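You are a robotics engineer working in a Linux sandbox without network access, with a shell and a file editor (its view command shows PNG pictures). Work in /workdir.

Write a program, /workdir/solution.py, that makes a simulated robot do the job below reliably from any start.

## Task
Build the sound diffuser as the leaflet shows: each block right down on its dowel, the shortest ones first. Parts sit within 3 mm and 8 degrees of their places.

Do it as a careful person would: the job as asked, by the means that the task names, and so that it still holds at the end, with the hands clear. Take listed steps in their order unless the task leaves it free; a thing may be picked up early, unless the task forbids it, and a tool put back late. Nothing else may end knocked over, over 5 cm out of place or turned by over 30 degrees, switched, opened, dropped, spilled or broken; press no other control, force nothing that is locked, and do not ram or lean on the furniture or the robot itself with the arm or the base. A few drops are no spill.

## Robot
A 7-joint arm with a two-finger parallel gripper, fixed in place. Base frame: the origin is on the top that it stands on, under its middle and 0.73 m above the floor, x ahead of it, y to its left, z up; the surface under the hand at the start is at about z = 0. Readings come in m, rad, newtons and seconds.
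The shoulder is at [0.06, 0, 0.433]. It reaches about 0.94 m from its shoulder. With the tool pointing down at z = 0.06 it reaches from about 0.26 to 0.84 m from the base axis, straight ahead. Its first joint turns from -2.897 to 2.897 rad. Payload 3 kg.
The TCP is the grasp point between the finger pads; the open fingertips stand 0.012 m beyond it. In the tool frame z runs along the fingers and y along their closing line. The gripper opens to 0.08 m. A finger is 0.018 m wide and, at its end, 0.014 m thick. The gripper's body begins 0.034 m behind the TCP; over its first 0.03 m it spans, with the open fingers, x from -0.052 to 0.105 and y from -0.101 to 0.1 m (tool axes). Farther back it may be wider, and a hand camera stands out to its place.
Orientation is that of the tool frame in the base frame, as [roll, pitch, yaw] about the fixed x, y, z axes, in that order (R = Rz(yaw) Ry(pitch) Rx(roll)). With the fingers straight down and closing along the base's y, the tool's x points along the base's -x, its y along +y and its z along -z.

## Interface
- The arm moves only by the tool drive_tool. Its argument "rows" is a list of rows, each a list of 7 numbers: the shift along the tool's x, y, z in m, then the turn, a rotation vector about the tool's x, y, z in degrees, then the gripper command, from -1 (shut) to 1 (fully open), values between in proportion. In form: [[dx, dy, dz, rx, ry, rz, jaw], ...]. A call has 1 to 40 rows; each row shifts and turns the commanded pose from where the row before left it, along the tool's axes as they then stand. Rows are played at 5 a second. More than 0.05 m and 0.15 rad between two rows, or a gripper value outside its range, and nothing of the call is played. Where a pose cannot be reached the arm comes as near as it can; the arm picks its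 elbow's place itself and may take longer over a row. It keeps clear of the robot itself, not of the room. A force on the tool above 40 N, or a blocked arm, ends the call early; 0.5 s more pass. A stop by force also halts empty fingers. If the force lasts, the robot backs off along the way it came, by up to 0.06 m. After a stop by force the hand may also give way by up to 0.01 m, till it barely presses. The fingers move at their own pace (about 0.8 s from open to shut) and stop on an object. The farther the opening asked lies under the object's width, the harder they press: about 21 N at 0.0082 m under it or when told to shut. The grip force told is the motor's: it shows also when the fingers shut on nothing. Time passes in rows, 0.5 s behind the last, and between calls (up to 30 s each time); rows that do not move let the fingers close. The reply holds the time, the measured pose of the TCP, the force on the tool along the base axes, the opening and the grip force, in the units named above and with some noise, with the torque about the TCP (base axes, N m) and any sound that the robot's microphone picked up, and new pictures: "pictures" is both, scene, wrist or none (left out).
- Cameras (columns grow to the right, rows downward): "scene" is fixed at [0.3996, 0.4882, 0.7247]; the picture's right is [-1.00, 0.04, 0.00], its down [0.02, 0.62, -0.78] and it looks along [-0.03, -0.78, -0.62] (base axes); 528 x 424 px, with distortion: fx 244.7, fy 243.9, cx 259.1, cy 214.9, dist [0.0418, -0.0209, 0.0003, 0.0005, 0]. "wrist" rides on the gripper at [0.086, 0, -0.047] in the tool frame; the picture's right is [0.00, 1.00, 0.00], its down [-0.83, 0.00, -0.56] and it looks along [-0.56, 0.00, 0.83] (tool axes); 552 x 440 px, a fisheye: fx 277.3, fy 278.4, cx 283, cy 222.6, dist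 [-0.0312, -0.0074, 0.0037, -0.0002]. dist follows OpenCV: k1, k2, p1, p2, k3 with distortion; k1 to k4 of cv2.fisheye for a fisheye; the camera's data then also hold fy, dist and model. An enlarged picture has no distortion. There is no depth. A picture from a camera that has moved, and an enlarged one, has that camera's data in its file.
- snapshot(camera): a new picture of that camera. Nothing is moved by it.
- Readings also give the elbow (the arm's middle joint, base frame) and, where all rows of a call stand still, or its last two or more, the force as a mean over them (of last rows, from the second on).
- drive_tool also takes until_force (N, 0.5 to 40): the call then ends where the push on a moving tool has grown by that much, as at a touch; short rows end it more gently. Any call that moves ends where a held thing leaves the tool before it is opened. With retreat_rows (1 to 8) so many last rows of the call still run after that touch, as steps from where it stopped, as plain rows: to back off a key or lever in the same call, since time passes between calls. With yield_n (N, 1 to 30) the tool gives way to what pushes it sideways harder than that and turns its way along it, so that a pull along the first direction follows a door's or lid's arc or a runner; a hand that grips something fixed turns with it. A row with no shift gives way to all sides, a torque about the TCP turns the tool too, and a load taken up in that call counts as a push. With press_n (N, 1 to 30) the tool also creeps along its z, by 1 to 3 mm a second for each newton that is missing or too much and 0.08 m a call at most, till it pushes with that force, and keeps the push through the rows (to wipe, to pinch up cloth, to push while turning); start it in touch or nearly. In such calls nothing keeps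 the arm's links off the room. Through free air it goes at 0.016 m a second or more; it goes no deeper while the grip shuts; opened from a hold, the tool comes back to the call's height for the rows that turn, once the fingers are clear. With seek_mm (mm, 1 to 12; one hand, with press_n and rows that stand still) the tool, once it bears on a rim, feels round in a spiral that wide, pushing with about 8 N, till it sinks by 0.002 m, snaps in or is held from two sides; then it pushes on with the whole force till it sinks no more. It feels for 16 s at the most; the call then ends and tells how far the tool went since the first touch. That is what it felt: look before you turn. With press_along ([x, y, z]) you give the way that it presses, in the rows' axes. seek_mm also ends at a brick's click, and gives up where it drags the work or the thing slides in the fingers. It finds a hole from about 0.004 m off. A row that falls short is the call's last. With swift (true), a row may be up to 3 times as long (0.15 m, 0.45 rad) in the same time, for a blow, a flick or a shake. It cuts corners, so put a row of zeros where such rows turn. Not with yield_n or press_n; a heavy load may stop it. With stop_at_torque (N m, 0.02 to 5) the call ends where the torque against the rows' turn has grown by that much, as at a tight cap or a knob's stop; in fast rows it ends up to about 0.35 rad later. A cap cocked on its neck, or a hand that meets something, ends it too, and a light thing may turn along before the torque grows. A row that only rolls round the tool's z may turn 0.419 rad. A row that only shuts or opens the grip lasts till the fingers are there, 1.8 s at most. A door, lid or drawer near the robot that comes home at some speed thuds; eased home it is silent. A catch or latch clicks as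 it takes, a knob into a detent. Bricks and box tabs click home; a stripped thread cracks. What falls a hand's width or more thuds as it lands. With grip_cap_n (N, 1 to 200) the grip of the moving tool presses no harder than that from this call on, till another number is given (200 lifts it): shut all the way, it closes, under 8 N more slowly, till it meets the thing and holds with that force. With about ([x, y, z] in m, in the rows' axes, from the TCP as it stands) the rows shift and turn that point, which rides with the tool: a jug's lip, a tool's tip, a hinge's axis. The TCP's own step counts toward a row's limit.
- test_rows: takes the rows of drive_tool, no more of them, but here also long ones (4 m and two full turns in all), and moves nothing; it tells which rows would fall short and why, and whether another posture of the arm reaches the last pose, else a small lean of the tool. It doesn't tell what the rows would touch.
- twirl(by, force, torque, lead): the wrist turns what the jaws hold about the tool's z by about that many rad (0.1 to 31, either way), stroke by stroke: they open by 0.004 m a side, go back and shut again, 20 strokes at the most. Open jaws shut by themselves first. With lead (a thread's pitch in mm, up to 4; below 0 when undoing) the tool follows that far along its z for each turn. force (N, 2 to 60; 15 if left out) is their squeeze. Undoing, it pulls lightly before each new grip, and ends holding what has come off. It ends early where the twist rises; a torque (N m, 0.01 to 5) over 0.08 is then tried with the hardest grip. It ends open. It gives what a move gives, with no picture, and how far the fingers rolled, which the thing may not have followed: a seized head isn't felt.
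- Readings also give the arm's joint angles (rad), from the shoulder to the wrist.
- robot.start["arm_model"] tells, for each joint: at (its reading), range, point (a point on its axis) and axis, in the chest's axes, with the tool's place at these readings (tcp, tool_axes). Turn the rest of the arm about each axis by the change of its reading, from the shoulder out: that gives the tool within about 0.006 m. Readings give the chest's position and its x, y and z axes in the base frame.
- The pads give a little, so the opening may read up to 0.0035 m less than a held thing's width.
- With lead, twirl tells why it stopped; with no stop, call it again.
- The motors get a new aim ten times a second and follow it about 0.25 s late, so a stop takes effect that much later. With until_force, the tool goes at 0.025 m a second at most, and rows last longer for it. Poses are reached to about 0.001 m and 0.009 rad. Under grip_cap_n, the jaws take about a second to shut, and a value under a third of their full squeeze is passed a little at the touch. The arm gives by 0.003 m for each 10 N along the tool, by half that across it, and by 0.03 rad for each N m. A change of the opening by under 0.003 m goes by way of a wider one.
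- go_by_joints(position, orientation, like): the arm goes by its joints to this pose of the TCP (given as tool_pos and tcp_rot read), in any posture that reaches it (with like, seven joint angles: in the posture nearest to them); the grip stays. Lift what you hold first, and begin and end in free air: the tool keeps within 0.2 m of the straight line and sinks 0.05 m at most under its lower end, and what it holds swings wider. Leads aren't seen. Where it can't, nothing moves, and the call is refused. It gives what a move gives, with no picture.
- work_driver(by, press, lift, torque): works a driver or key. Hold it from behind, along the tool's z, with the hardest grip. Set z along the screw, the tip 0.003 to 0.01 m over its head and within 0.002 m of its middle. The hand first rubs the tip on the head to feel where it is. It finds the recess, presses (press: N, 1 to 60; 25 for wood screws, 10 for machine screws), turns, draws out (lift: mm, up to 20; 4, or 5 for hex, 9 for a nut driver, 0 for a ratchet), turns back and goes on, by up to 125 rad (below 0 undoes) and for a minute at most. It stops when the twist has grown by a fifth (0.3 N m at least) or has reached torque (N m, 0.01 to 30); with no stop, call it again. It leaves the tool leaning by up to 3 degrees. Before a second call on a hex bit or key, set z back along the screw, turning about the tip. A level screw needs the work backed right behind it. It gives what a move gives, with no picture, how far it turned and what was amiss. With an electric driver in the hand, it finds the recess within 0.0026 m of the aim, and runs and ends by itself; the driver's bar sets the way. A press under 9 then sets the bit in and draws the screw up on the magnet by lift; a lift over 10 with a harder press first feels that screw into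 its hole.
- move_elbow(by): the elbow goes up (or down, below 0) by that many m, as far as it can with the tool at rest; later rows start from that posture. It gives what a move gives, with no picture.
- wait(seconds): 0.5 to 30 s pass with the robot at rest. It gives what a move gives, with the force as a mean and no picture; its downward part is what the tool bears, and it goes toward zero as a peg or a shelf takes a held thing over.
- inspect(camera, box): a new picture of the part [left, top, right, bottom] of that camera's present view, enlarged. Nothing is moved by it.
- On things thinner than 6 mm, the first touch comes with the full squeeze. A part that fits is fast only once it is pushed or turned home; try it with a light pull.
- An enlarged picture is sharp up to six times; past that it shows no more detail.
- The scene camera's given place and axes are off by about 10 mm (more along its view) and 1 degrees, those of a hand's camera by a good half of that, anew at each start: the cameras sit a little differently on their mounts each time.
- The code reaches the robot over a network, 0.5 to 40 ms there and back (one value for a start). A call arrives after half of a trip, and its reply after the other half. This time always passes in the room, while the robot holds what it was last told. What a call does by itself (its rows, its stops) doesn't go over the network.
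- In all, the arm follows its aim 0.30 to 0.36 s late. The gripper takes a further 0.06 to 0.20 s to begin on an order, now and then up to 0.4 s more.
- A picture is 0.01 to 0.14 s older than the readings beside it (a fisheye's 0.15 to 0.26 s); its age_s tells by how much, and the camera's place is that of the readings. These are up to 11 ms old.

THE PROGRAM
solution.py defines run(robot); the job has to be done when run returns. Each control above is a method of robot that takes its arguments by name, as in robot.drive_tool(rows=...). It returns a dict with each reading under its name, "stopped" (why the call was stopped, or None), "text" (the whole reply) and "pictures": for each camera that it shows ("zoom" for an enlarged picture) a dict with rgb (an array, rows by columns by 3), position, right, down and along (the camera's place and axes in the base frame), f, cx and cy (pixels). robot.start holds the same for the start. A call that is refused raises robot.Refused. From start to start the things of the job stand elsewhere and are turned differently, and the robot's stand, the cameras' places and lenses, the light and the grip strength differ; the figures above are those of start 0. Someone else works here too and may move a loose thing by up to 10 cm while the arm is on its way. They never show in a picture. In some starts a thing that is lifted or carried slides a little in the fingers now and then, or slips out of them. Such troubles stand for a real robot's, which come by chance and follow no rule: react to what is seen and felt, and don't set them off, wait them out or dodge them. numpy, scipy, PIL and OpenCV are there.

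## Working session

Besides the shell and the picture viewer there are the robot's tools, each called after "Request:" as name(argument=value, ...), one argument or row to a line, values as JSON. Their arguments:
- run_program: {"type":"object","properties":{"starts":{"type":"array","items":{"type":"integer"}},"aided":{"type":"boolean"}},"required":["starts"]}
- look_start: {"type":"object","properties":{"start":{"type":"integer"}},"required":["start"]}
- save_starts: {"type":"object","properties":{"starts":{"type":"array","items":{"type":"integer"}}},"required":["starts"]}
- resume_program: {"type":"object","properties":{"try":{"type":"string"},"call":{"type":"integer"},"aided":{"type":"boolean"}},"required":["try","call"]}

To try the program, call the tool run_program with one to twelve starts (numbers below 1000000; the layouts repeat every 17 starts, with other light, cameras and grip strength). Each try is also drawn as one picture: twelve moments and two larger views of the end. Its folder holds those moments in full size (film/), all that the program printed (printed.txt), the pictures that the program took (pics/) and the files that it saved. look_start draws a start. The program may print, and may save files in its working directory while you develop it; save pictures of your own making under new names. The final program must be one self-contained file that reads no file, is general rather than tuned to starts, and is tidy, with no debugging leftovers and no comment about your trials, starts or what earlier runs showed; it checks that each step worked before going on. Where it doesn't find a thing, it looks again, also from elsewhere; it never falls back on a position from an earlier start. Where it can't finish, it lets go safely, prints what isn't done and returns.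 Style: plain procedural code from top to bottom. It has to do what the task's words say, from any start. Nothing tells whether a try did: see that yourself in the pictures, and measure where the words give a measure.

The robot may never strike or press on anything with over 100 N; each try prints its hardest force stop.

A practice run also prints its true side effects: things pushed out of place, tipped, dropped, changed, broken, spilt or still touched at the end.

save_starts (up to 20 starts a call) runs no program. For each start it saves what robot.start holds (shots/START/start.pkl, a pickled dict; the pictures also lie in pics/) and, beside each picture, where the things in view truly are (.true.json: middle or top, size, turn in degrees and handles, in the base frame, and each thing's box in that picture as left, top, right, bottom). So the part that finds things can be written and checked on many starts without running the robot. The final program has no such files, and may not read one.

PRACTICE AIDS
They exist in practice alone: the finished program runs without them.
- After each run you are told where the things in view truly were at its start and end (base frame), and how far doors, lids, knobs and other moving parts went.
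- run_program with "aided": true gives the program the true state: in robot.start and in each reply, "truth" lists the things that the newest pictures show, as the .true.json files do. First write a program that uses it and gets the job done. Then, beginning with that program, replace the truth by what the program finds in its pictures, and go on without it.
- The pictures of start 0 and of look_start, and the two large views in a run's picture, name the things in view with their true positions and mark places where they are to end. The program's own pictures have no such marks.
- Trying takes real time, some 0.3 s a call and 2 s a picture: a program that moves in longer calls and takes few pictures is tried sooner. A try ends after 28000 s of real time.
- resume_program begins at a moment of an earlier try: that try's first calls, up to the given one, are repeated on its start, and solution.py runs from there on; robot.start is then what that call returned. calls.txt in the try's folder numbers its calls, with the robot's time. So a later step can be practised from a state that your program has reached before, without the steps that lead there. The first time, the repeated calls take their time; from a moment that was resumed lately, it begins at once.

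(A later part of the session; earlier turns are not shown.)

View /workdir/runs/002_start2/pics/000_wrist.png

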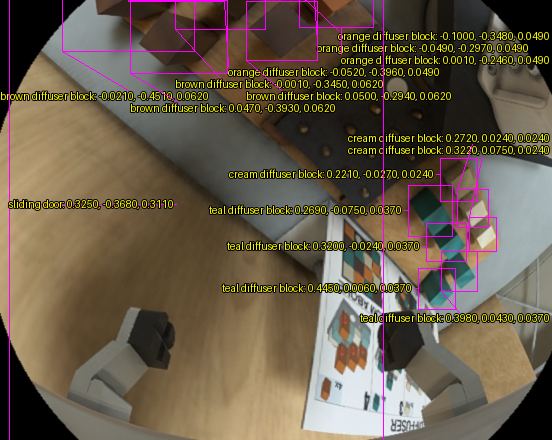

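```bash
cd /workdir; cat shots/1/pics/000_wrist.true.json | python3 -m json.tool --compact | tr '{' '\n' | grep -v block;cat shots/1/pics/000_scene.true.json | python3 -m json.tool --compact | tr '{' '\n' | grep -v block; python3 - <<'E'
import pickle,cv2,numpy as np
ims=[]
for i in (1,2,4,5,6,8,11,12,13,16,9,14):
    s=pickle.load(open(f'shots/{i}/start.pkl','rb'))
    im=np.ascontiguousarray(s['pictures']['wrist']['rgb'][:,:,::-1]);cv2.putText(im,str(i),(5,25),0,0.8,(0,255,255),2);ims.append(im)
    print(i,s['joint angles'],s['elbow'])
ims=ims[4:]+ims[:1]
cv2.imwrite('v/a.png',np.vstack([np.hstack(ims[:3]),np.hstack(ims[3:6]),np.hstack(ims[6:9])]))
E
```

```text
"time_s":0.0,"things":[
"name":"diffuser leaflet","centre":[0.46,-0.118,0.148],"size":[0.42,0.115,0.296],"yaw":-135.0,"tilt":0,"foot_top_z":[0.0,0.296],"box":[-3,53,430,416]},
"name":"sliding door","centre":[0.325,-0.368,0.311],"handles":[[-0.032,-0.647,0.295]],"moves":"slides","axis":[0.71,0.71,0.0],"now":0.97,"shut_open":[0.0,0.97],"box":[11,-57,365,454]},
"name":"diffuser back plate","centre":[0.159,-0.185,0.026],"size":[0.168,0.168,0.033],"yaw":-135.0,"tilt":0,"foot_top_z":[0.009,0.042],"box":[102,-75,373,67]}]}

"time_s":0.0,"things":[
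"name":"diffuser leaflet","centre":[0.46,-0.118,0.148],"size":[0.42,0.115,0.296],"yaw":-135.0,"tilt":0,"foot_top_z":[0.0,0.296],"box":[30,212,190,393]},
"name":"sliding door","centre":[0.325,-0.368,0.311],"handles":[[-0.032,-0.647,0.295]],"moves":"slides","axis":[0.71,0.71,0.0],"now":0.97,"shut_open":[0.0,0.97],"box":[-16,-12,215,406]},
"name":"diffuser back plate","centre":[0.159,-0.185,0.026],"size":[0.168,0.168,0.033],"yaw":-135.0,"tilt":0,"foot_top_z":[0.009,0.042],"box":[191,249,237,285]}]}
1 [-0.412, -0.346, -0.003, 2.848, -0.002, 0.639, -0.414] [0.034, 0.0135, 0.7564]
2 [-0.349, -0.894, -1.047, 2.892, -0.902, 1.033, -0.6] [-0.1724, 0.0096, 0.6618]
4 [-0.457, -0.469, -0.019, 2.789, -0.012, 0.822, -0.468] [-0.0046, 0.0283, 0.7499]
5 [-0.391, -0.429, -0.003, 2.817, -0.002, 0.754, -0.393] [0.0079, 0.0201, 0.7558]
6 [-0.538, -0.463, -0.005, 2.784, -0.003, 0.82, -0.539] [0.0007, 0.033, 0.7527]
8 [0.012, -0.447, 0.031, 2.754, 0.017, 0.836, 0.028] [-0.0034, 0.0016, 0.7562]
11 [0.063, -0.22, -0.213, 2.595, -0.068, 0.763, -0.098] [0.0717, -0.0167, 0.7593]
12 [0.122, -0.248, -0.281, 2.714, -0.11, 0.668, -0.065] [0.0607, -0.0221, 0.7594]
13 [-0.056, -0.485, -0.002, 2.775, -0.002, 0.852, -0.058] [-0.0169, 0.0054, 0.7512]
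16 [-0.476, -0.496, -0.042, 2.765, -0.026, 0.873, -0.497] [-0.0111, 0.0352, 0.749]
9 [-0.403, -0.845, -0.951, 2.899, -0.808, 1.0, -0.639] [-0.1527, 0.0187, 0.6784]
14 [-0.271, -0.737, -0.822, 2.974, -0.709, 0.859, -0.433] [-0.1194, -0.0134, 0.7055]
```

View /workdir/v/a.png

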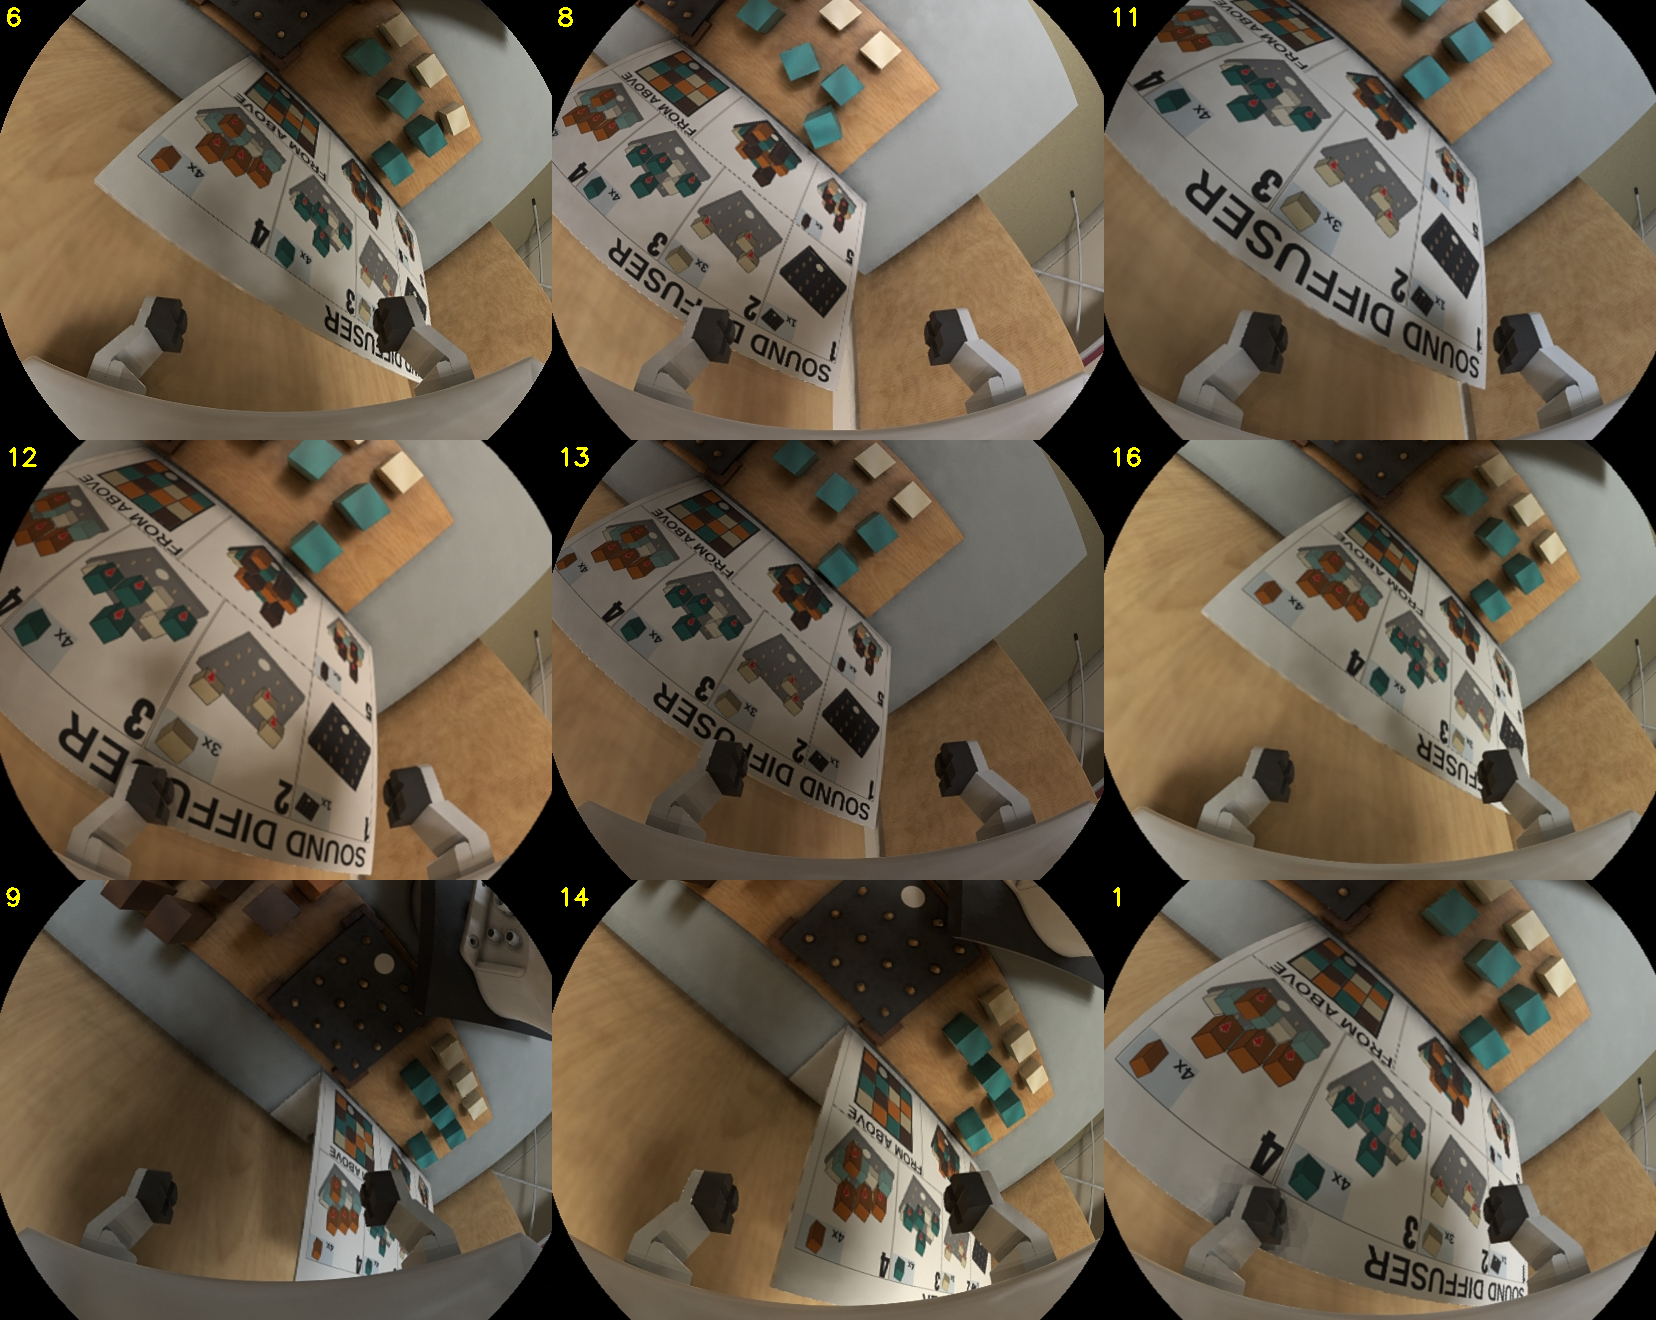

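```bash
cd /workdir; cat > lib.py <<'E'
import pickle,cv2,numpy as np,json
def axes(p): return np.array([p['right'],p['down'],p['along']],float)
def project(p,P):
    P=np.asarray(P,float); c=(P-np.asarray(p['position']))@axes(p).T
    m=p.get('model'); fy=p.get('fy',p['f']); d=p.get('dist')
    if m=='fisheye':
        r=np.hypot(c[...,0],c[...,1])+1e-12; th=np.arctan2(r,c[...,2]); t2=th*th
        td=th*(1+t2*(d[0]+t2*(d[1]+t2*(d[2]+t2*d[3]))))
        x=c[...,0]/r*td; y=c[...,1]/r*td
    else:
        z=np.maximum(c[...,2],1e-6); x=c[...,0]/z; y=c[...,1]/z
        if d is not None and m=='radial':
            r2=np.minimum(x*x+y*y,2.5); k=1+r2*(d[0]+r2*(d[1]+r2*d[4]))
            x,y=x*k+2*d[2]*x*y+d[3]*(r2+2*x*x), y*k+d[2]*(r2+2*y*y)+2*d[3]*x*y
    return np.stack([p['f']*x+p['cx'],fy*y+p['cy']],-1)
def rays(p,uv):
    uv=np.asarray(uv,float); fy=p.get('fy',p['f']); d=p.get('dist'); m=p.get('model')
    x=(uv[...,0]-p['cx'])/p['f']; y=(uv[...,1]-p['cy'])/fy
    if m=='fisheye':
        td=np.hypot(x,y)+1e-12; th=td.copy()
        for _ in range(12):
            t2=th*th; th=td/(1+t2*(d[0]+t2*(d[1]+t2*(d[2]+t2*d[3]))))
        c=np.stack([x/td*np.sin(th),y/td*np.sin(th),np.cos(th)],-1)
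    else:
        if d is not None and m=='radial':
            x0,y0=x,y
            for _ in range(12):
                r2=x*x+y*y;k=1+r2*(d[0]+r2*(d[1]+r2*d[4]))
                x,y=(x0-2*d[2]*x*y-d[3]*(r2+2*x*x))/k,(y0-d[2]*(r2+2*y*y)-2*d[3]*x*y)/k
        c=np.stack([x,y,np.ones_like(x)],-1); c/=np.linalg.norm(c,axis=-1,keepdims=True)
    return c@axes(p)
def onz(p,uv,z):
    r=rays(p,uv); o=np.asarray(p['position']); return o+r*((z-o[2])/r[...,2])[...,None]
def rect(p,o,ex,ey,w,h,res):
    u,v=np.meshgrid(np.arange(int(w/res))*res,np.arange(int(h/res))*res)
    P=np.asarray(o)+u[...,None]*np.asarray(ex)+v[...,None]*np.asarray(ey)
    uv=project(p,P).astype(np.float32)
    return cv2.remap(p['rgb'],uv[...,0],uv[...,1],cv2.INTER_CUBIC)
def start(i): return pickle.load(open(f'/workdir/shots/{i}/start.pkl','rb'))
def save(n,im): cv2.imwrite(n,np.ascontiguousarray(im[...,::-1]) if im.ndim==3 else im)
def tri(obs):
    A=np.zeros((3,3));b=np.zeros(3)
    for p,uv in obs:
        r=rays(p,uv);M=np.eye(3)-np.outer(r,r);A+=M;b+=M@p['position']
    return np.linalg.solve(A,b)
def load(png):
    p=json.load(open(png[:-4]+'.json')); p['rgb']=cv2.imread(png)[:,:,::-1].copy()
    for k in ('position','right','down','along'): p[k]=np.array(p[k])
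    return p
def grid(ims,n):
    ims=list(ims)
    while len(ims)%n: ims.append(ims[0]*0)
    return np.vstack([np.hstack(ims[i:i+n]) for i in range(0,len(ims),n)])
E
python3 - <<'E'
from lib import *
U=np.array([1,1,0])/2**.5;N=np.array([1,-1,0])/2**.5;Z=np.array([0,0,1.])
c=np.array([0.46,-0.118,0.148])
ims=[]
for i in (1,5,8,12):
    p=start(i)['pictures']['wrist']
    dn=-(N*0.08+Z*0.286);dn/=np.linalg.norm(dn)
    o=c-0.0575*N-0.148*Z-dn*0.32+U*0.23
    ims.append(rect(p,o,-U,dn,0.46,0.34,0.0006))
save('v/a.png',grid(ims,2))
ims=[]
for i,cam in ((14,'wrist'),(2,'wrist'),(9,'scene'),(13,'scene')):
    p=start(i)['pictures'][cam]
    ims.append(rect(p,[0.55,0.3,0.022],[0,-1,0],[-1,0,0],0.85,0.75,0.001))
save('v/b.png',grid(ims,2))
E
```

```text
(no output)
```

View /workdir/v/a.png

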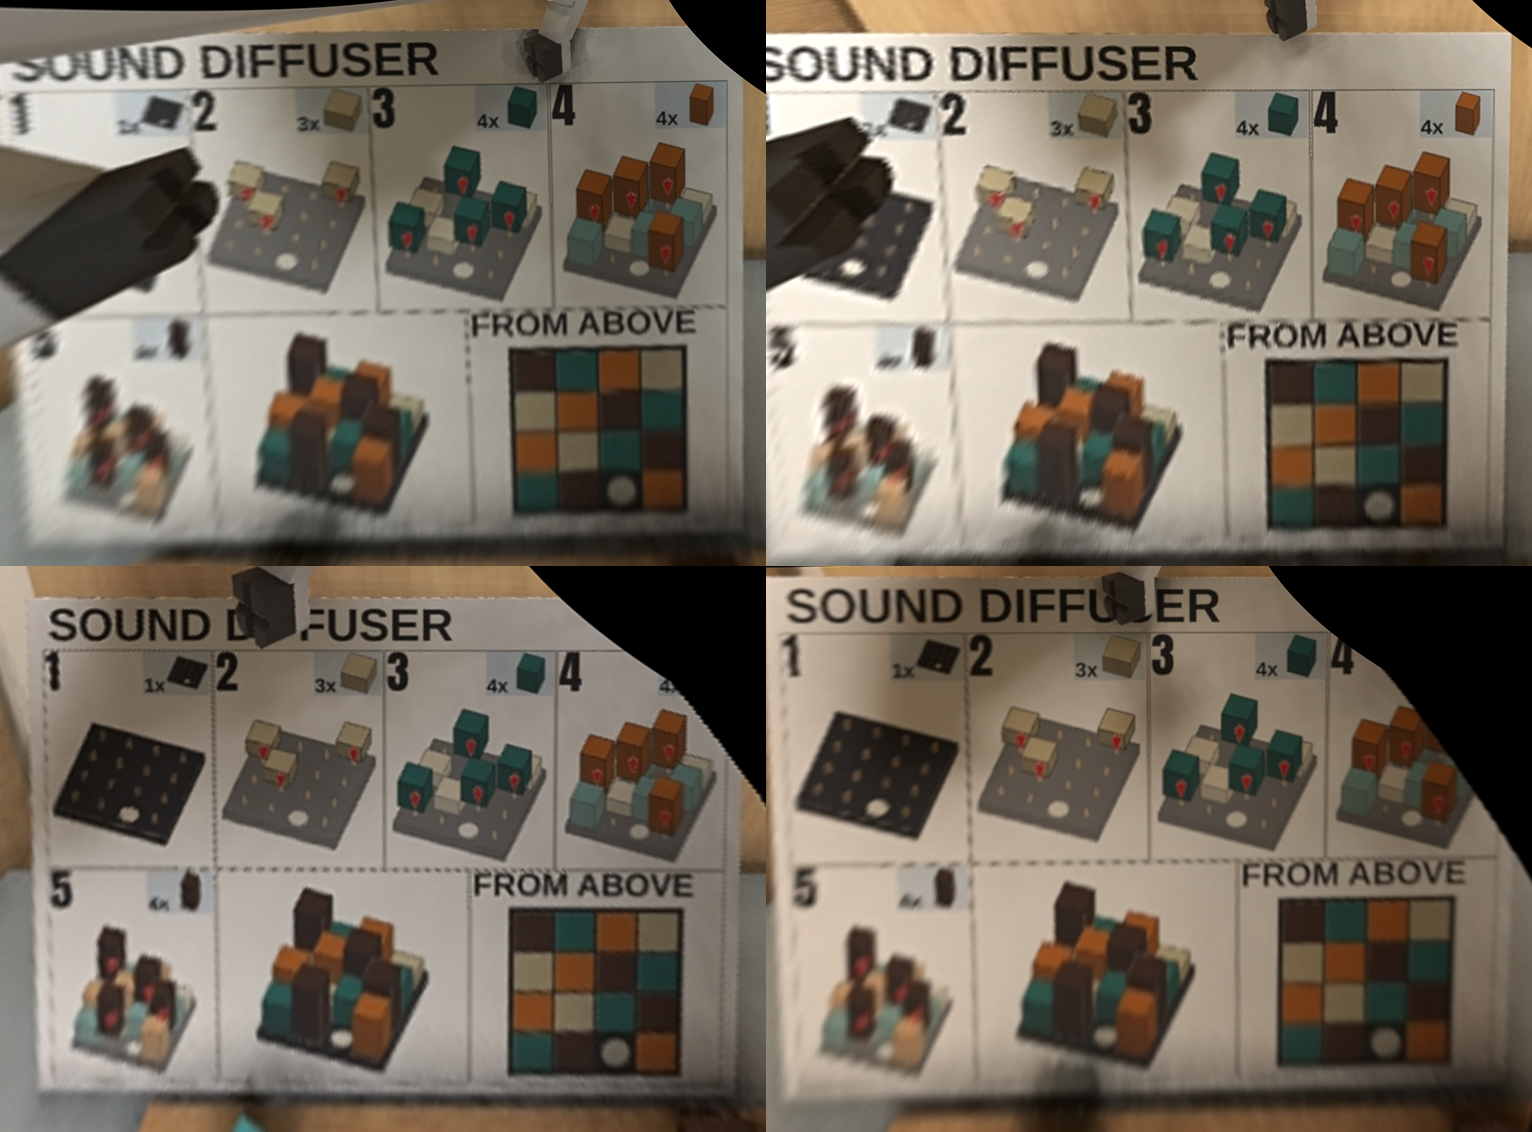

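View /workdir/v/b.png

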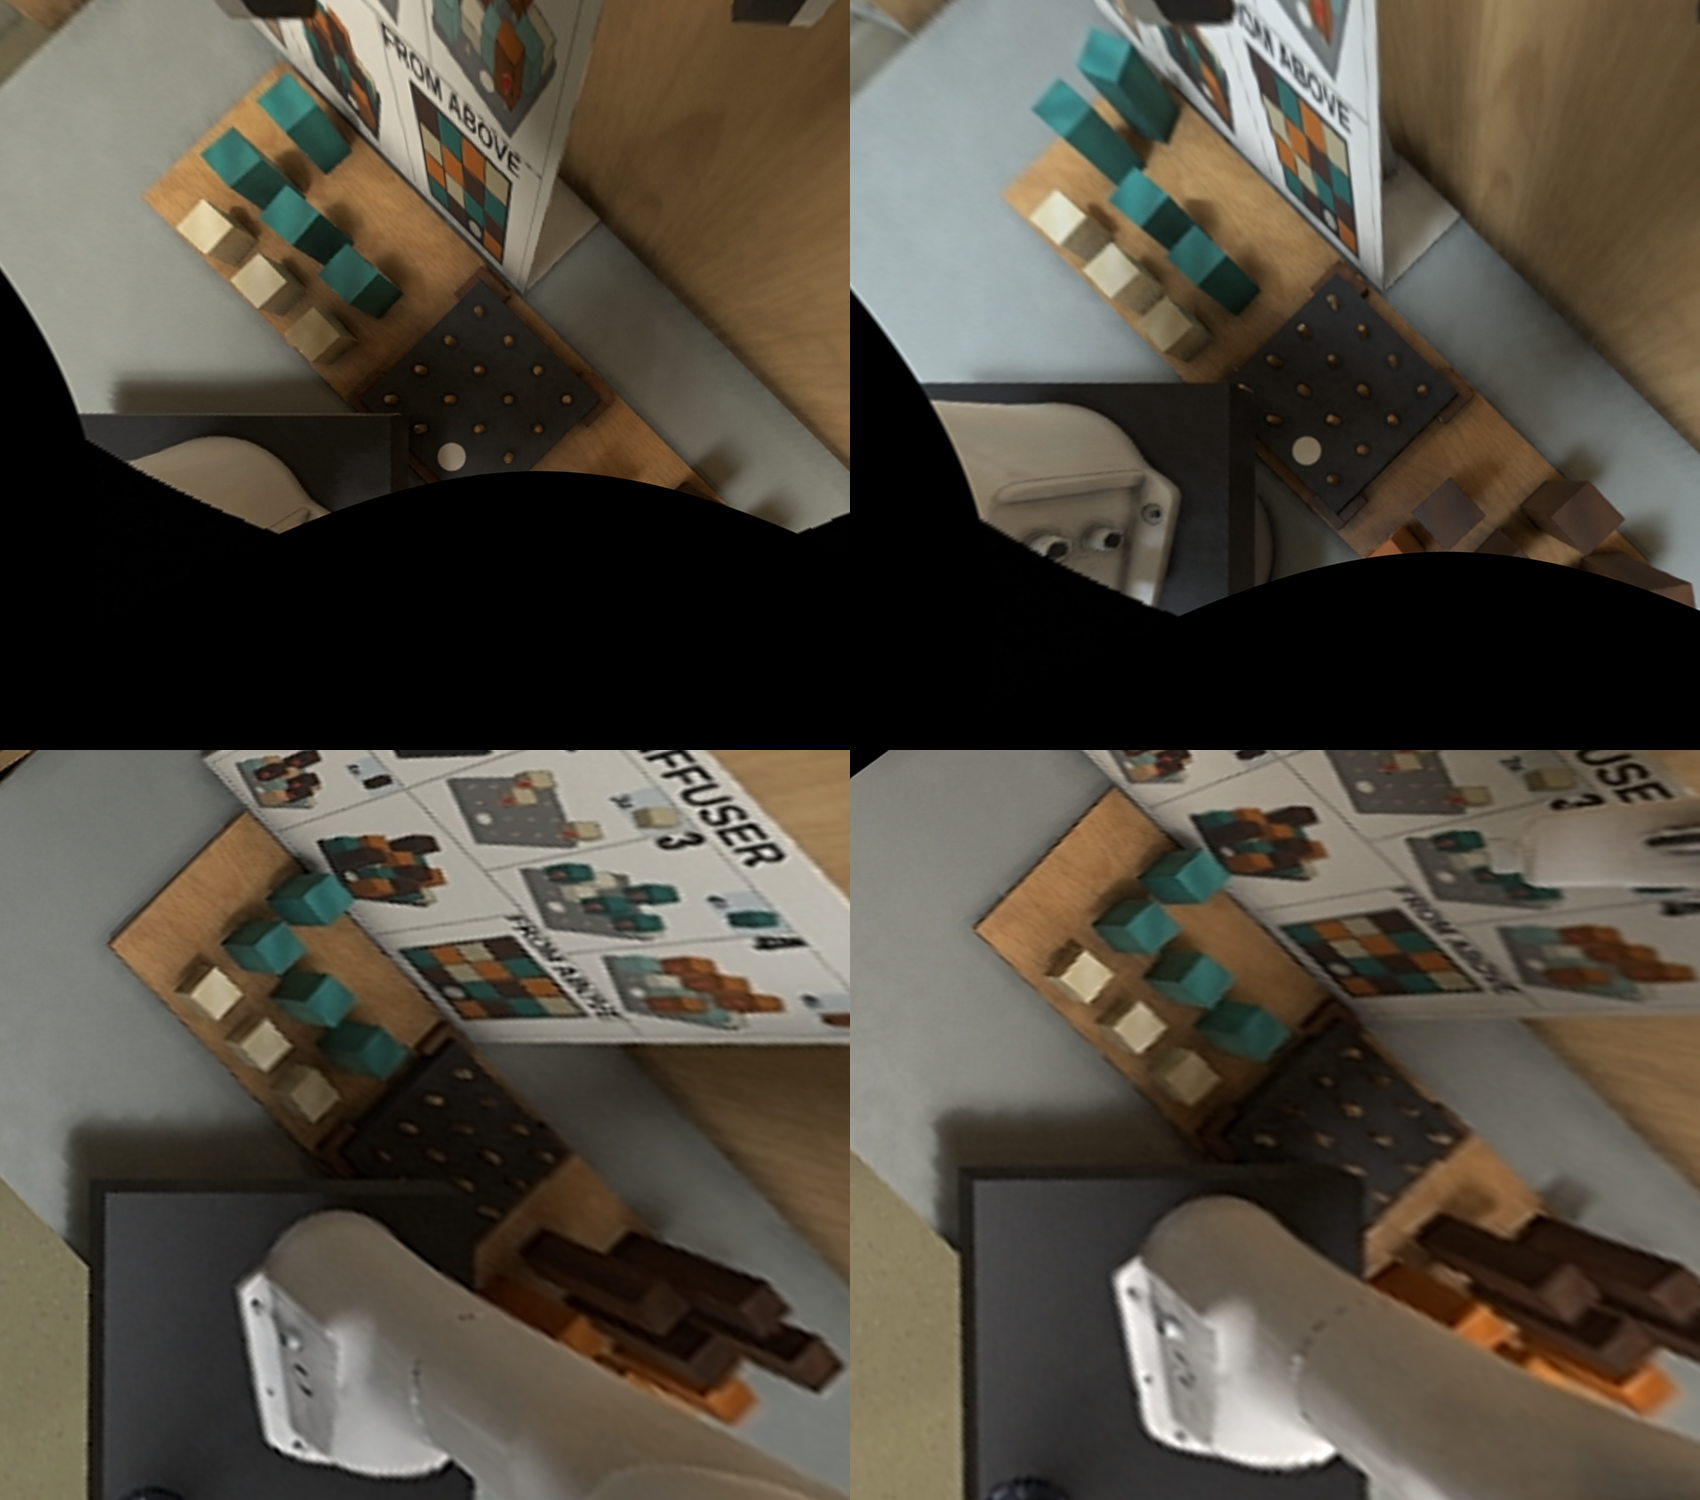

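```bash
cd /workdir; cat > head.py <<'E'
import numpy as np, pickle, cv2
from scipy.spatial.transform import Rotation as Rot
U=np.array([1,1,0])/2**.5;N=np.array([1,-1,0])/2**.5;Z=np.array([0,0,1.])
S={}
def pose():
    r=S['r']; return np.array(r['tool_pos']),Rot.from_euler('xyz',r['tcp_rot']).as_matrix()
def down(xdeg,tilt=0):
    a=np.radians(xdeg); x=np.array([np.cos(a),np.sin(a),0]); z=-Z
    return np.column_stack([x,np.cross(z,x),z])@Rot.from_rotvec([0,np.radians(tilt),0]).as_matrix()
def rows_to(p0,R0,p,R,jaw,step=0.035,turn=0.12):
    rv=Rot.from_matrix(R0.T@R).as_rotvec(); d=np.asarray(p)-p0
    n=max(1,int(np.ceil(max(np.linalg.norm(d)/step,np.linalg.norm(rv)/turn))))
    rows=[]
    for i in range(n):
        Ri=R0@Rot.from_rotvec(rv*i/n).as_matrix()
        rows.append([float(v) for v in (*(Ri.T@d/n),*np.degrees(rv/n),jaw)])
    return rows
def show(tag=''):
    r=S['r']; print(tag,'t',r['t'],'pos',r['tool_pos'],'rot',r['tcp_rot'],'F',r['force'],'w',r['gripper_width'],'q',r['joint angles'],'STOP' if r['stopped'] else '',r['stopped'] or '')
def move(robot,p,R,jaw=1,step=0.035,**k):
    p0,R0=pose(); rows=rows_to(p0,R0,p,R,jaw,step)+[[0,0,0,0,0,0,jaw]]*2
    S['r']=robot.drive_tool(rows=rows,**k); p1,R1=pose()
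    show('move err %s %.2f'%(np.round((p1-p)*1000,1),np.degrees(Rot.from_matrix(R1.T@R).magnitude())))
    return S['r']
E
cat head.py > solution.py; cat >> solution.py <<'E'
def run(robot):
    S['r']=robot.start
    p,R=pose()
    out=[]
    for pos,R in [((0.2,-0.28,0.33),down(135)),((0.25,-0.2,0.30),down(135)),((0.25,-0.2,0.2),down(135)),((0.2,-0.27,0.2),down(160)),((0.2,-0.25,0.2),down(225)),((0.2,-0.25,0.3),down(180)),((0.33,-0.07,0.3),down(135)),((0.33,-0.07,0.2),down(135))]:
        p0,R0=pose()
        print(robot.test_rows(rows=rows_to(p0,R0,pos,R,1))['text'])
        r=move(robot,pos,R,pictures='wrist',until_force=10)
        print(r['text'])
        if r['stopped']: break
        if len(out)==1:
            z=robot.inspect(camera='wrist',box=[180,0,380,160]); print(z['text'],{k:v for k,v in z['pictures']['zoom'].items() if k!='rgb'},z['pictures']['zoom']['rgb'].shape)
        out.append(r)
    z=robot.inspect(camera='scene',box=[270,190,400,300]); print(z['text'])
E
```

```text
(no output)
```

Request:
run_program(
  starts=[0],
  aided=true,
)

```text
start 0: the program ran to its end; ended at 44 s after 18 calls; force stops 0; side effects: none; picture: runs/003_start0/film.png
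truly, at the start (base frame, m): cream diffuser block middle [0.322, 0.075, 0.024], turned -132.0 degrees; cream diffuser block middle [0.272, 0.024, 0.024], turned -136.0 degrees; cream diffuser block middle [0.221, -0.027, 0.024], turned -138.0 degrees; teal diffuser block middle [0.371, 0.027, 0.037], turned -139.0 degrees; teal diffuser block middle [0.32, -0.024, 0.037], turned -130.0 degrees; teal diffuser block middle [0.269, -0.075, 0.037], turned -133.0 degrees; teal diffuser block middle [0.419, -0.021, 0.037], turned -137.0 degrees; orange diffuser block middle [-0.109, -0.361, 0.049], turned -139.0 degrees; orange diffuser block middle [-0.049, -0.297, 0.049], turned -132.0 degrees; orange diffuser block middle [0.001, -0.246, 0.049], turned -140.0 degrees; orange diffuser block middle [-0.052, -0.396, 0.049], turned -137.0 degrees; brown diffuser block middle [-0.001, -0.345, 0.062], turned -134.0 degrees; brown diffuser block middle [0.049, -0.294, 0.062], turned -137.0 degrees; brown diffuser block middle [-0.004, -0.444, 0.062], turned -137.0 degrees; brown diffuser block middle [0.047, -0.393, 0.062], turned -137.0 degrees; sliding door middle [0.324, -0.368, 0.311], slid to 0.97 (shut 0.0, open 0.97)
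truly, at the end (base frame, m): cream diffuser block middle [0.322, 0.075, 0.024], turned -132.0 degrees; cream diffuser block middle [0.272, 0.024, 0.024], turned -136.0 degrees; cream diffuser block middle [0.221, -0.027, 0.024], turned -138.0 degrees; teal diffuser block middle [0.371, 0.027, 0.037], turned -139.0 degrees; teal diffuser block middle [0.32, -0.024, 0.037], turned -130.0 degrees; teal diffuser block middle [0.269, -0.075, 0.037], turned -133.0 degrees; teal diffuser block middle [0.419, -0.021, 0.037], turned -137.0 degrees; orange diffuser block middle [0.001, -0.246, 0.049], turned -140.0 degrees; brown diffuser block middle [-0.001, -0.345, 0.062], turned -134.0 degrees; brown diffuser block middle [0.049, -0.294, 0.062], turned -137.0 degrees; brown diffuser block middle [-0.004, -0.444, 0.062], turned -137.0 degrees; brown diffuser block middle [0.047, -0.393, 0.062], turned -137.0 degrees; diffuser leaflet middle [0.452, -0.129, 0.148], turned -135.0 degrees; diffuser back plate middle [0.159, -0.185, 0.026], turned -135.0 degrees; diffuser jig board middle [0.159, -0.185, 0.011], turned -135.0 degrees; sliding door middle [0.324, -0.368, 0.311], slid to 0.97 (shut 0.0, open 0.97)
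truly, parts that move: sliding door slides from 0 (shut) to 970 (open) mm: 970 at the start, 970 to 970 on the way, 970 at the end
.344, -2.339]  
t: 23.8
tool_pos: [0.1994, -0.2495, 0.2015]
tcp_rot: [-3.141, 0.002, -2.351]
force: [0.5, 0.0, -0.5]
mean force: [-0.11, 0.15, 0.02]
ft_torque: [0.01, -0.03, 0.0]
gripper_width: 0.08
finger_force: 0.0
joint angles: [-1.815, -0.274, 0.995, 3.033, 0.74, 0.344, -2.339]
elbow: [0.1367, 0.0227, 0.7496]
joints allow a turn about the tool's z of: [4.712, -1.222]
chest position: [-0.0001, -0.0, 0.4331]
chest axes: [[1.0, 0.0, 0.0], [0.0, 1.0, 0.0], [0.0, 0.0, 1.0]]
every row is in reach
move err [-0.2 -0.6 -1.4] 0.33 t 28.8 pos [0.1998, -0.2506, 0.2986] rot [-3.14, 0.0, -3.136] F [-0.4, -0.5, 0.3] w 0.08 q [-1.766, -0.848, 0.887, 2.988, 0.796, 0.951, -1.625]  
t: 28.8
tool_pos: [0.1998, -0.2506, 0.2986]
tcp_rot: [-3.14, 0.0, -3.136]
force: [-0.4, -0.5, 0.3]
mean force: [0.02, 0.27, 0.06]
ft_torque: [0.01, 0.01, 0.03]
gripper_width: 0.08
finger_force: 0.0
joint angles: [-1.766, -0.848, 0.887, 2.988, 0.796, 0.951, -1.625]
elbow: [0.1609, 0.1863, 0.6805]
joints allow a turn about the tool's z of: [4.014, -2.443]
chest position: [-0.0001, -0.0, 0.4331]
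chest axes: [[1.0, 0.0, 0.0], [0.0, 1.0, 0.0], [0.0, 0.0, 1.0]]
every row is in reach
move err [ 1.2 -1.   0.7] 0.51 t 38.9 pos [0.3312, -0.071, 0.3007] rot [3.14, -0.003, 2.348] F [0.0, -0.7, -0.3] w 0.08 q [-1.23, -1.264, 1.164, 2.953, 1.117, 1.347, -0.258]  
t: 38.9
tool_pos: [0.3312, -0.071, 0.3007]
tcp_rot: [3.14, -0.003, 2.348]
force: [0.0, -0.7, -0.3]
mean force: [0.13, -0.22, 0.12]
ft_torque: [-0.03, -0.04, 0.03]
gripper_width: 0.08
finger_force: 0.1
joint angles: [-1.23, -1.264, 1.164, 2.953, 1.117, 1.347, -0.258]
elbow: [0.0344, 0.3002, 0.5589]
joints allow a turn about the tool's z of: [2.443, -3.84]
chest position: [-0.0001, -0.0, 0.4331]
chest axes: [[1.0, 0.0, 0.0], [0.0, 1.0, 0.0], [0.0, 0.0, 1.0]]
every row is in reach
move err [0.6 0.1 0.6] 0.30 t 44.0 pos [0.3306, -0.0699, 0.2006] rot [3.14, -0.005, 2.356] F [-0.5, -0.7, 0.5] w 0.08 q [-1.36, -1.107, 1.59, 2.962, 1.499, 1.115, -0.374]  
t: 44.0
tool_pos: [0.3306, -0.0699, 0.2006]
tcp_rot: [3.14, -0.005, 2.356]
force: [-0.5, -0.7, 0.5]
mean force: [0.08, -0.06, -0.06]
ft_torque: [-0.01, 0.01, -0.01]
gripper_width: 0.08
finger_force: 0.0
joint angles: [-1.36, -1.107, 1.59, 2.962, 1.499, 1.115, -0.374]
elbow: [0.0786, 0.2946, 0.5739]
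joints allow a turn about the tool's z of: [2.443, -3.491]
chest position: [-0.0001, -0.0, 0.4331]
chest axes: [[1.0, 0.0, 0.0], [0.0, 1.0, 0.0], [0.0, 0.0, 1.0]]
3.87 times; it has an f, cx and cy of its own
```

```bash
cd /workdir; ls runs/003_start0 runs/003_start0/pics; grep -E "^move|row|times" runs/003_start0/printed.txt; cat runs/003_start0/calls.txt | cut -c1-150; python3 - <<'E'
from lib import *
import glob
fs=sorted(glob.glob('runs/003_start0/pics/*wrist.png'))
ims=[load(f)['rgb'] for f in fs]; print(fs)
save('v/a.png',grid(ims[-8:],3))
E
```

```text
runs/003_start0:
calls.txt
film
film.png
pics
printed.txt
solution.py

runs/003_start0/pics:
000_scene.json
000_scene.png
000_wrist.json
000_wrist.png
002_wrist.json
002_wrist.png
005_wrist.json
005_wrist.png
007_zoom.json
007_zoom.png
009_wrist.json
009_wrist.png
012_wrist.json
012_wrist.png
014_wrist.json
014_wrist.png
017_wrist.json
017_wrist.png
020_wrist.json
020_wrist.png
023_wrist.json
023_wrist.png
025_zoom.json
025_zoom.png
every row is in reach
move err [ 0.4  0.5 -1.1] 0.26 t 5.9 pos [0.2004, -0.2795, 0.3289] rot [-3.138, 0.002, 2.358] F [0.7, 0.2, 0.3] w 0.08 q [-1.321, -0.616, 0.253, 2.929, 0.194, 0.822, -0.464]  
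every row is in reach
move err [0.7 0.1 0.3] 0.22 t 10.9 pos [0.2507, -0.1999, 0.3003] rot [3.14, -0.003, 2.358] F [-0.1, 0.4, 0.3] w 0.08 q [-1.347, -0.803, 0.702, 3.03, 0.641, 0.895, -0.471]  
1.91 times; it has an f, cx and cy of its own {'position': array([ 0.189 , -0.1392,  0.349 ]), 'right': array([0.7056, 0.7086, 0.0014]), 'down': array([ 0.5872, -0.5856,  0.5588]), 'along': array([ 0.3969, -0.3934, -0.8293]), 'f': 529.5, 'cx': 285.5, 'cy': 644.0, 'age_s': 0.218} (552, 552, 3)
every row is in reach
move err [ 0.2 -1.5  1.3] 0.32 t 16.1 pos [0.2502, -0.2015, 0.2013] rot [3.14, -0.005, 2.358] F [-0.2, 0.4, 0.0] w 0.08 q [-1.78, -0.461, 1.311, 3.014, 1.08, 0.513, -0.738]  
every row is in reach
move err [-1.   1.1 -0.5] 0.79 t 20.6 pos [0.199, -0.2689, 0.1995] rot [-3.136, 0.007, 2.782] F [-0.3, 0.9, 0.1] w 0.08 q [-2.079, -0.274, 1.23, 2.978, 0.819, 0.356, -1.286]  
every row is in reach
move err [-0.6  0.5  1.5] 0.32 t 23.8 pos [0.1994, -0.2495, 0.2015] rot [-3.141, 0.002, -2.351] F [0.5, 0.0, -0.5] w 0.08 q [-1.815, -0.274, 0.995, 3.033, 0.74, 0.344, -2.339]  
every row is in reach
move err [-0.2 -0.6 -1.4] 0.33 t 28.8 pos [0.1998, -0.2506, 0.2986] rot [-3.14, 0.0, -3.136] F [-0.4, -0.5, 0.3] w 0.08 q [-1.766, -0.848, 0.887, 2.988, 0.796, 0.951, -1.625]  
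every row is in reach
move err [ 1.2 -1.   0.7] 0.51 t 38.9 pos [0.3312, -0.071, 0.3007] rot [3.14, -0.003, 2.348] F [0.0, -0.7, -0.3] w 0.08 q [-1.23, -1.264, 1.164, 2.953, 1.117, 1.347, -0.258]  
every row is in reach
move err [0.6 0.1 0.6] 0.30 t 44.0 pos [0.3306, -0.0699, 0.2006] rot [3.14, -0.005, 2.356] F [-0.5, -0.7, 0.5] w 0.08 q [-1.36, -1.107, 1.59, 2.962, 1.499, 1.115, -0.374]  
3.87 times; it has an f, cx and cy of its own
1 0.1 s test_rows
2 5.9 s drive_tool
3 5.9 s test_rows
4 10.9 s drive_tool
5 11.0 s inspect
6 11.0 s test_rows
7 16.1 s drive_tool
8 16.2 s test_rows
9 20.6 s drive_tool
10 20.7 s test_rows
11 23.8 s drive_tool
12 23.8 s test_rows
13 28.8 s drive_tool
14 28.9 s test_rows
15 38.9 s drive_tool
16 38.9 s test_rows
17 44.0 s drive_tool
18 44.0 s inspect
['runs/003_start0/pics/000_wrist.png', 'runs/003_start0/pics/002_wrist.png', 'runs/003_start0/pics/005_wrist.png', 'runs/003_start0/pics/009_wrist.png', 'runs/003_start0/pics/012_wrist.png', 'runs/003_start0/pics/014_wrist.png', 'runs/003_start0/pics/017_wrist.png', 'runs/003_start0/pics/020_wrist.png', 'runs/003_start0/pics/023_wrist.png']
```

View /workdir/v/a.png

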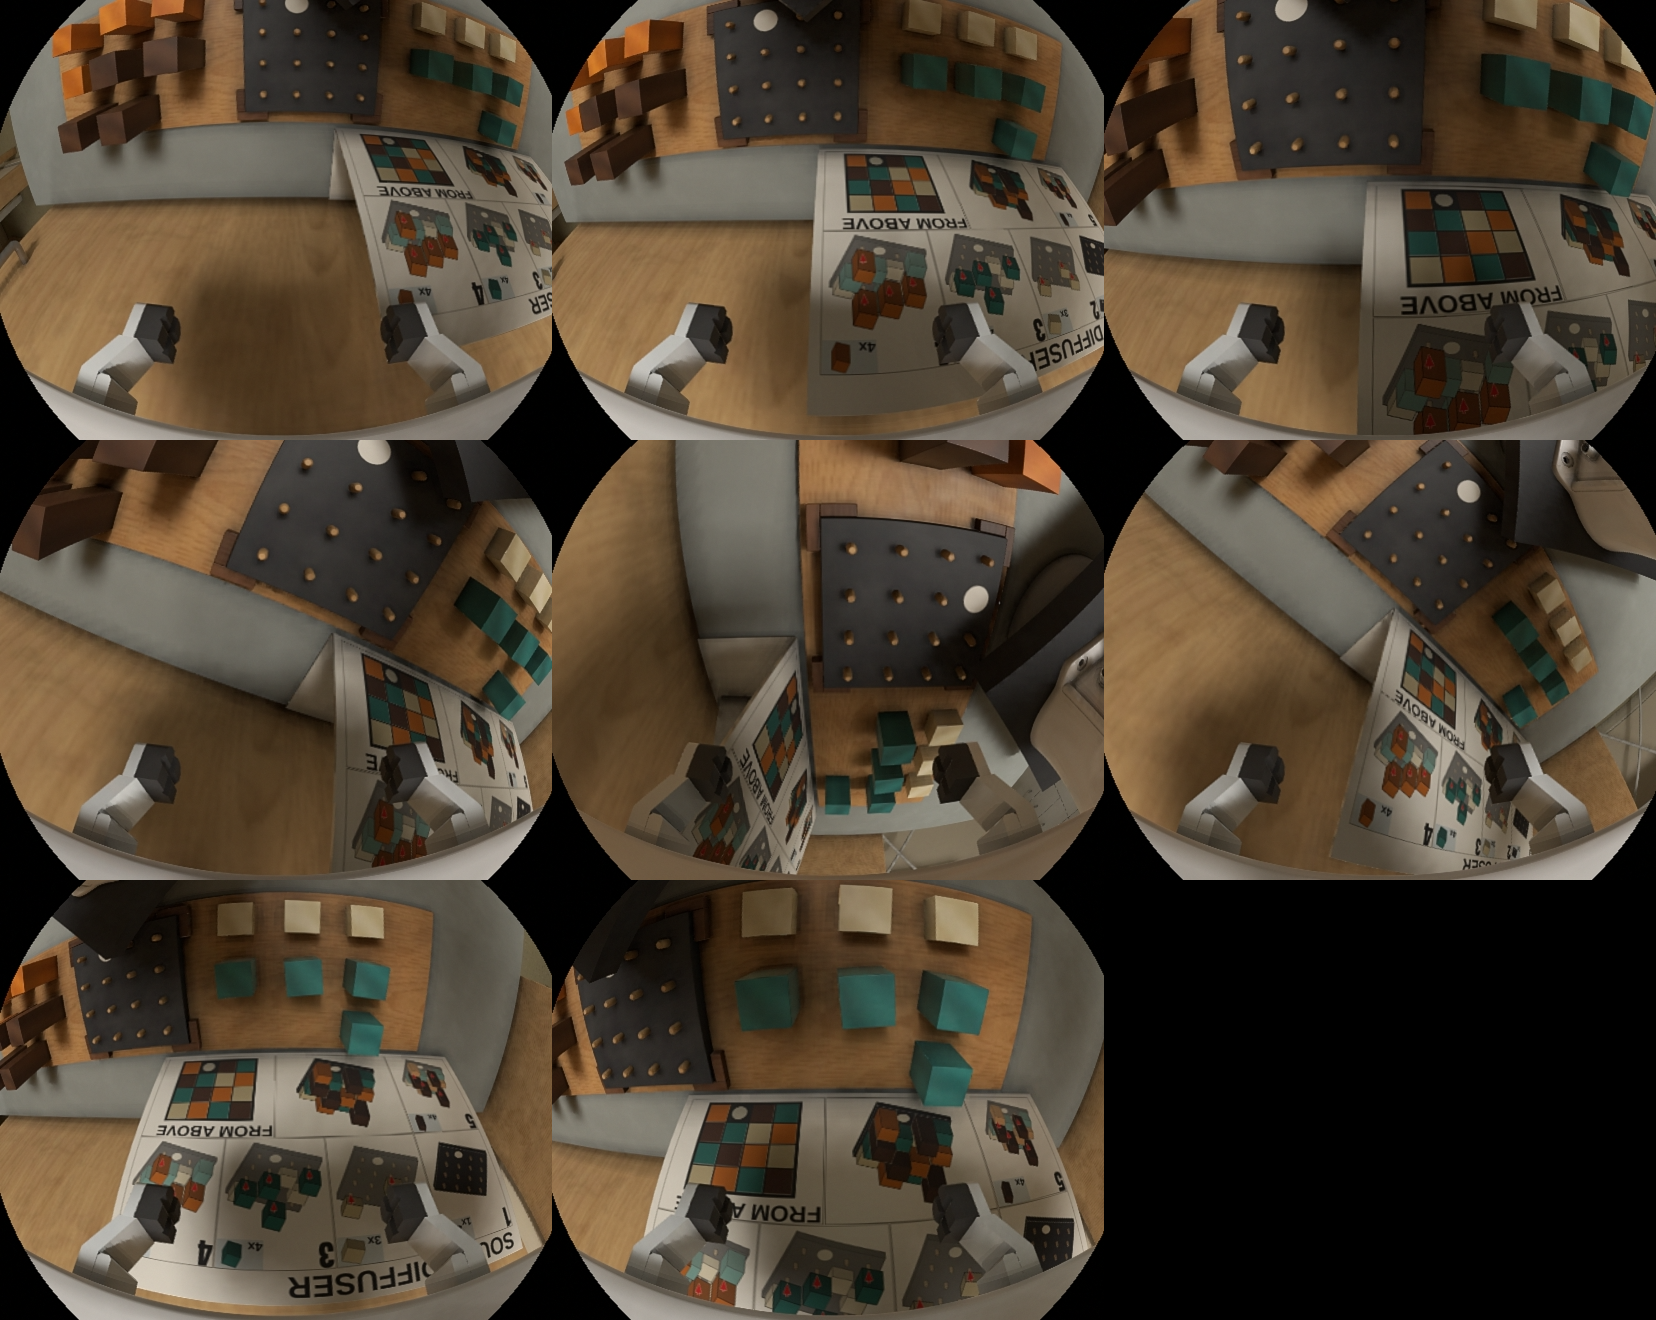

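```bash
cd /workdir; python3 - <<'E'
from lib import *
ims=[]
for n,(x,y) in (('012',(300,0)),('014',(330,90)),('017',(300,0)),('020',(20,0))):
    p=load(f'runs/003_start0/pics/{n}_wrist.png')
    im=p['rgb'][y:y+180,x:x+210].astype(float)
    im=(255*(im/255)**0.55).astype(np.uint8)
    ims.append(cv2.resize(im,None,fx=4,fy=4,interpolation=cv2.INTER_CUBIC))
save('v/a.png',grid(ims,2))
E
```

```text
(no output)
```

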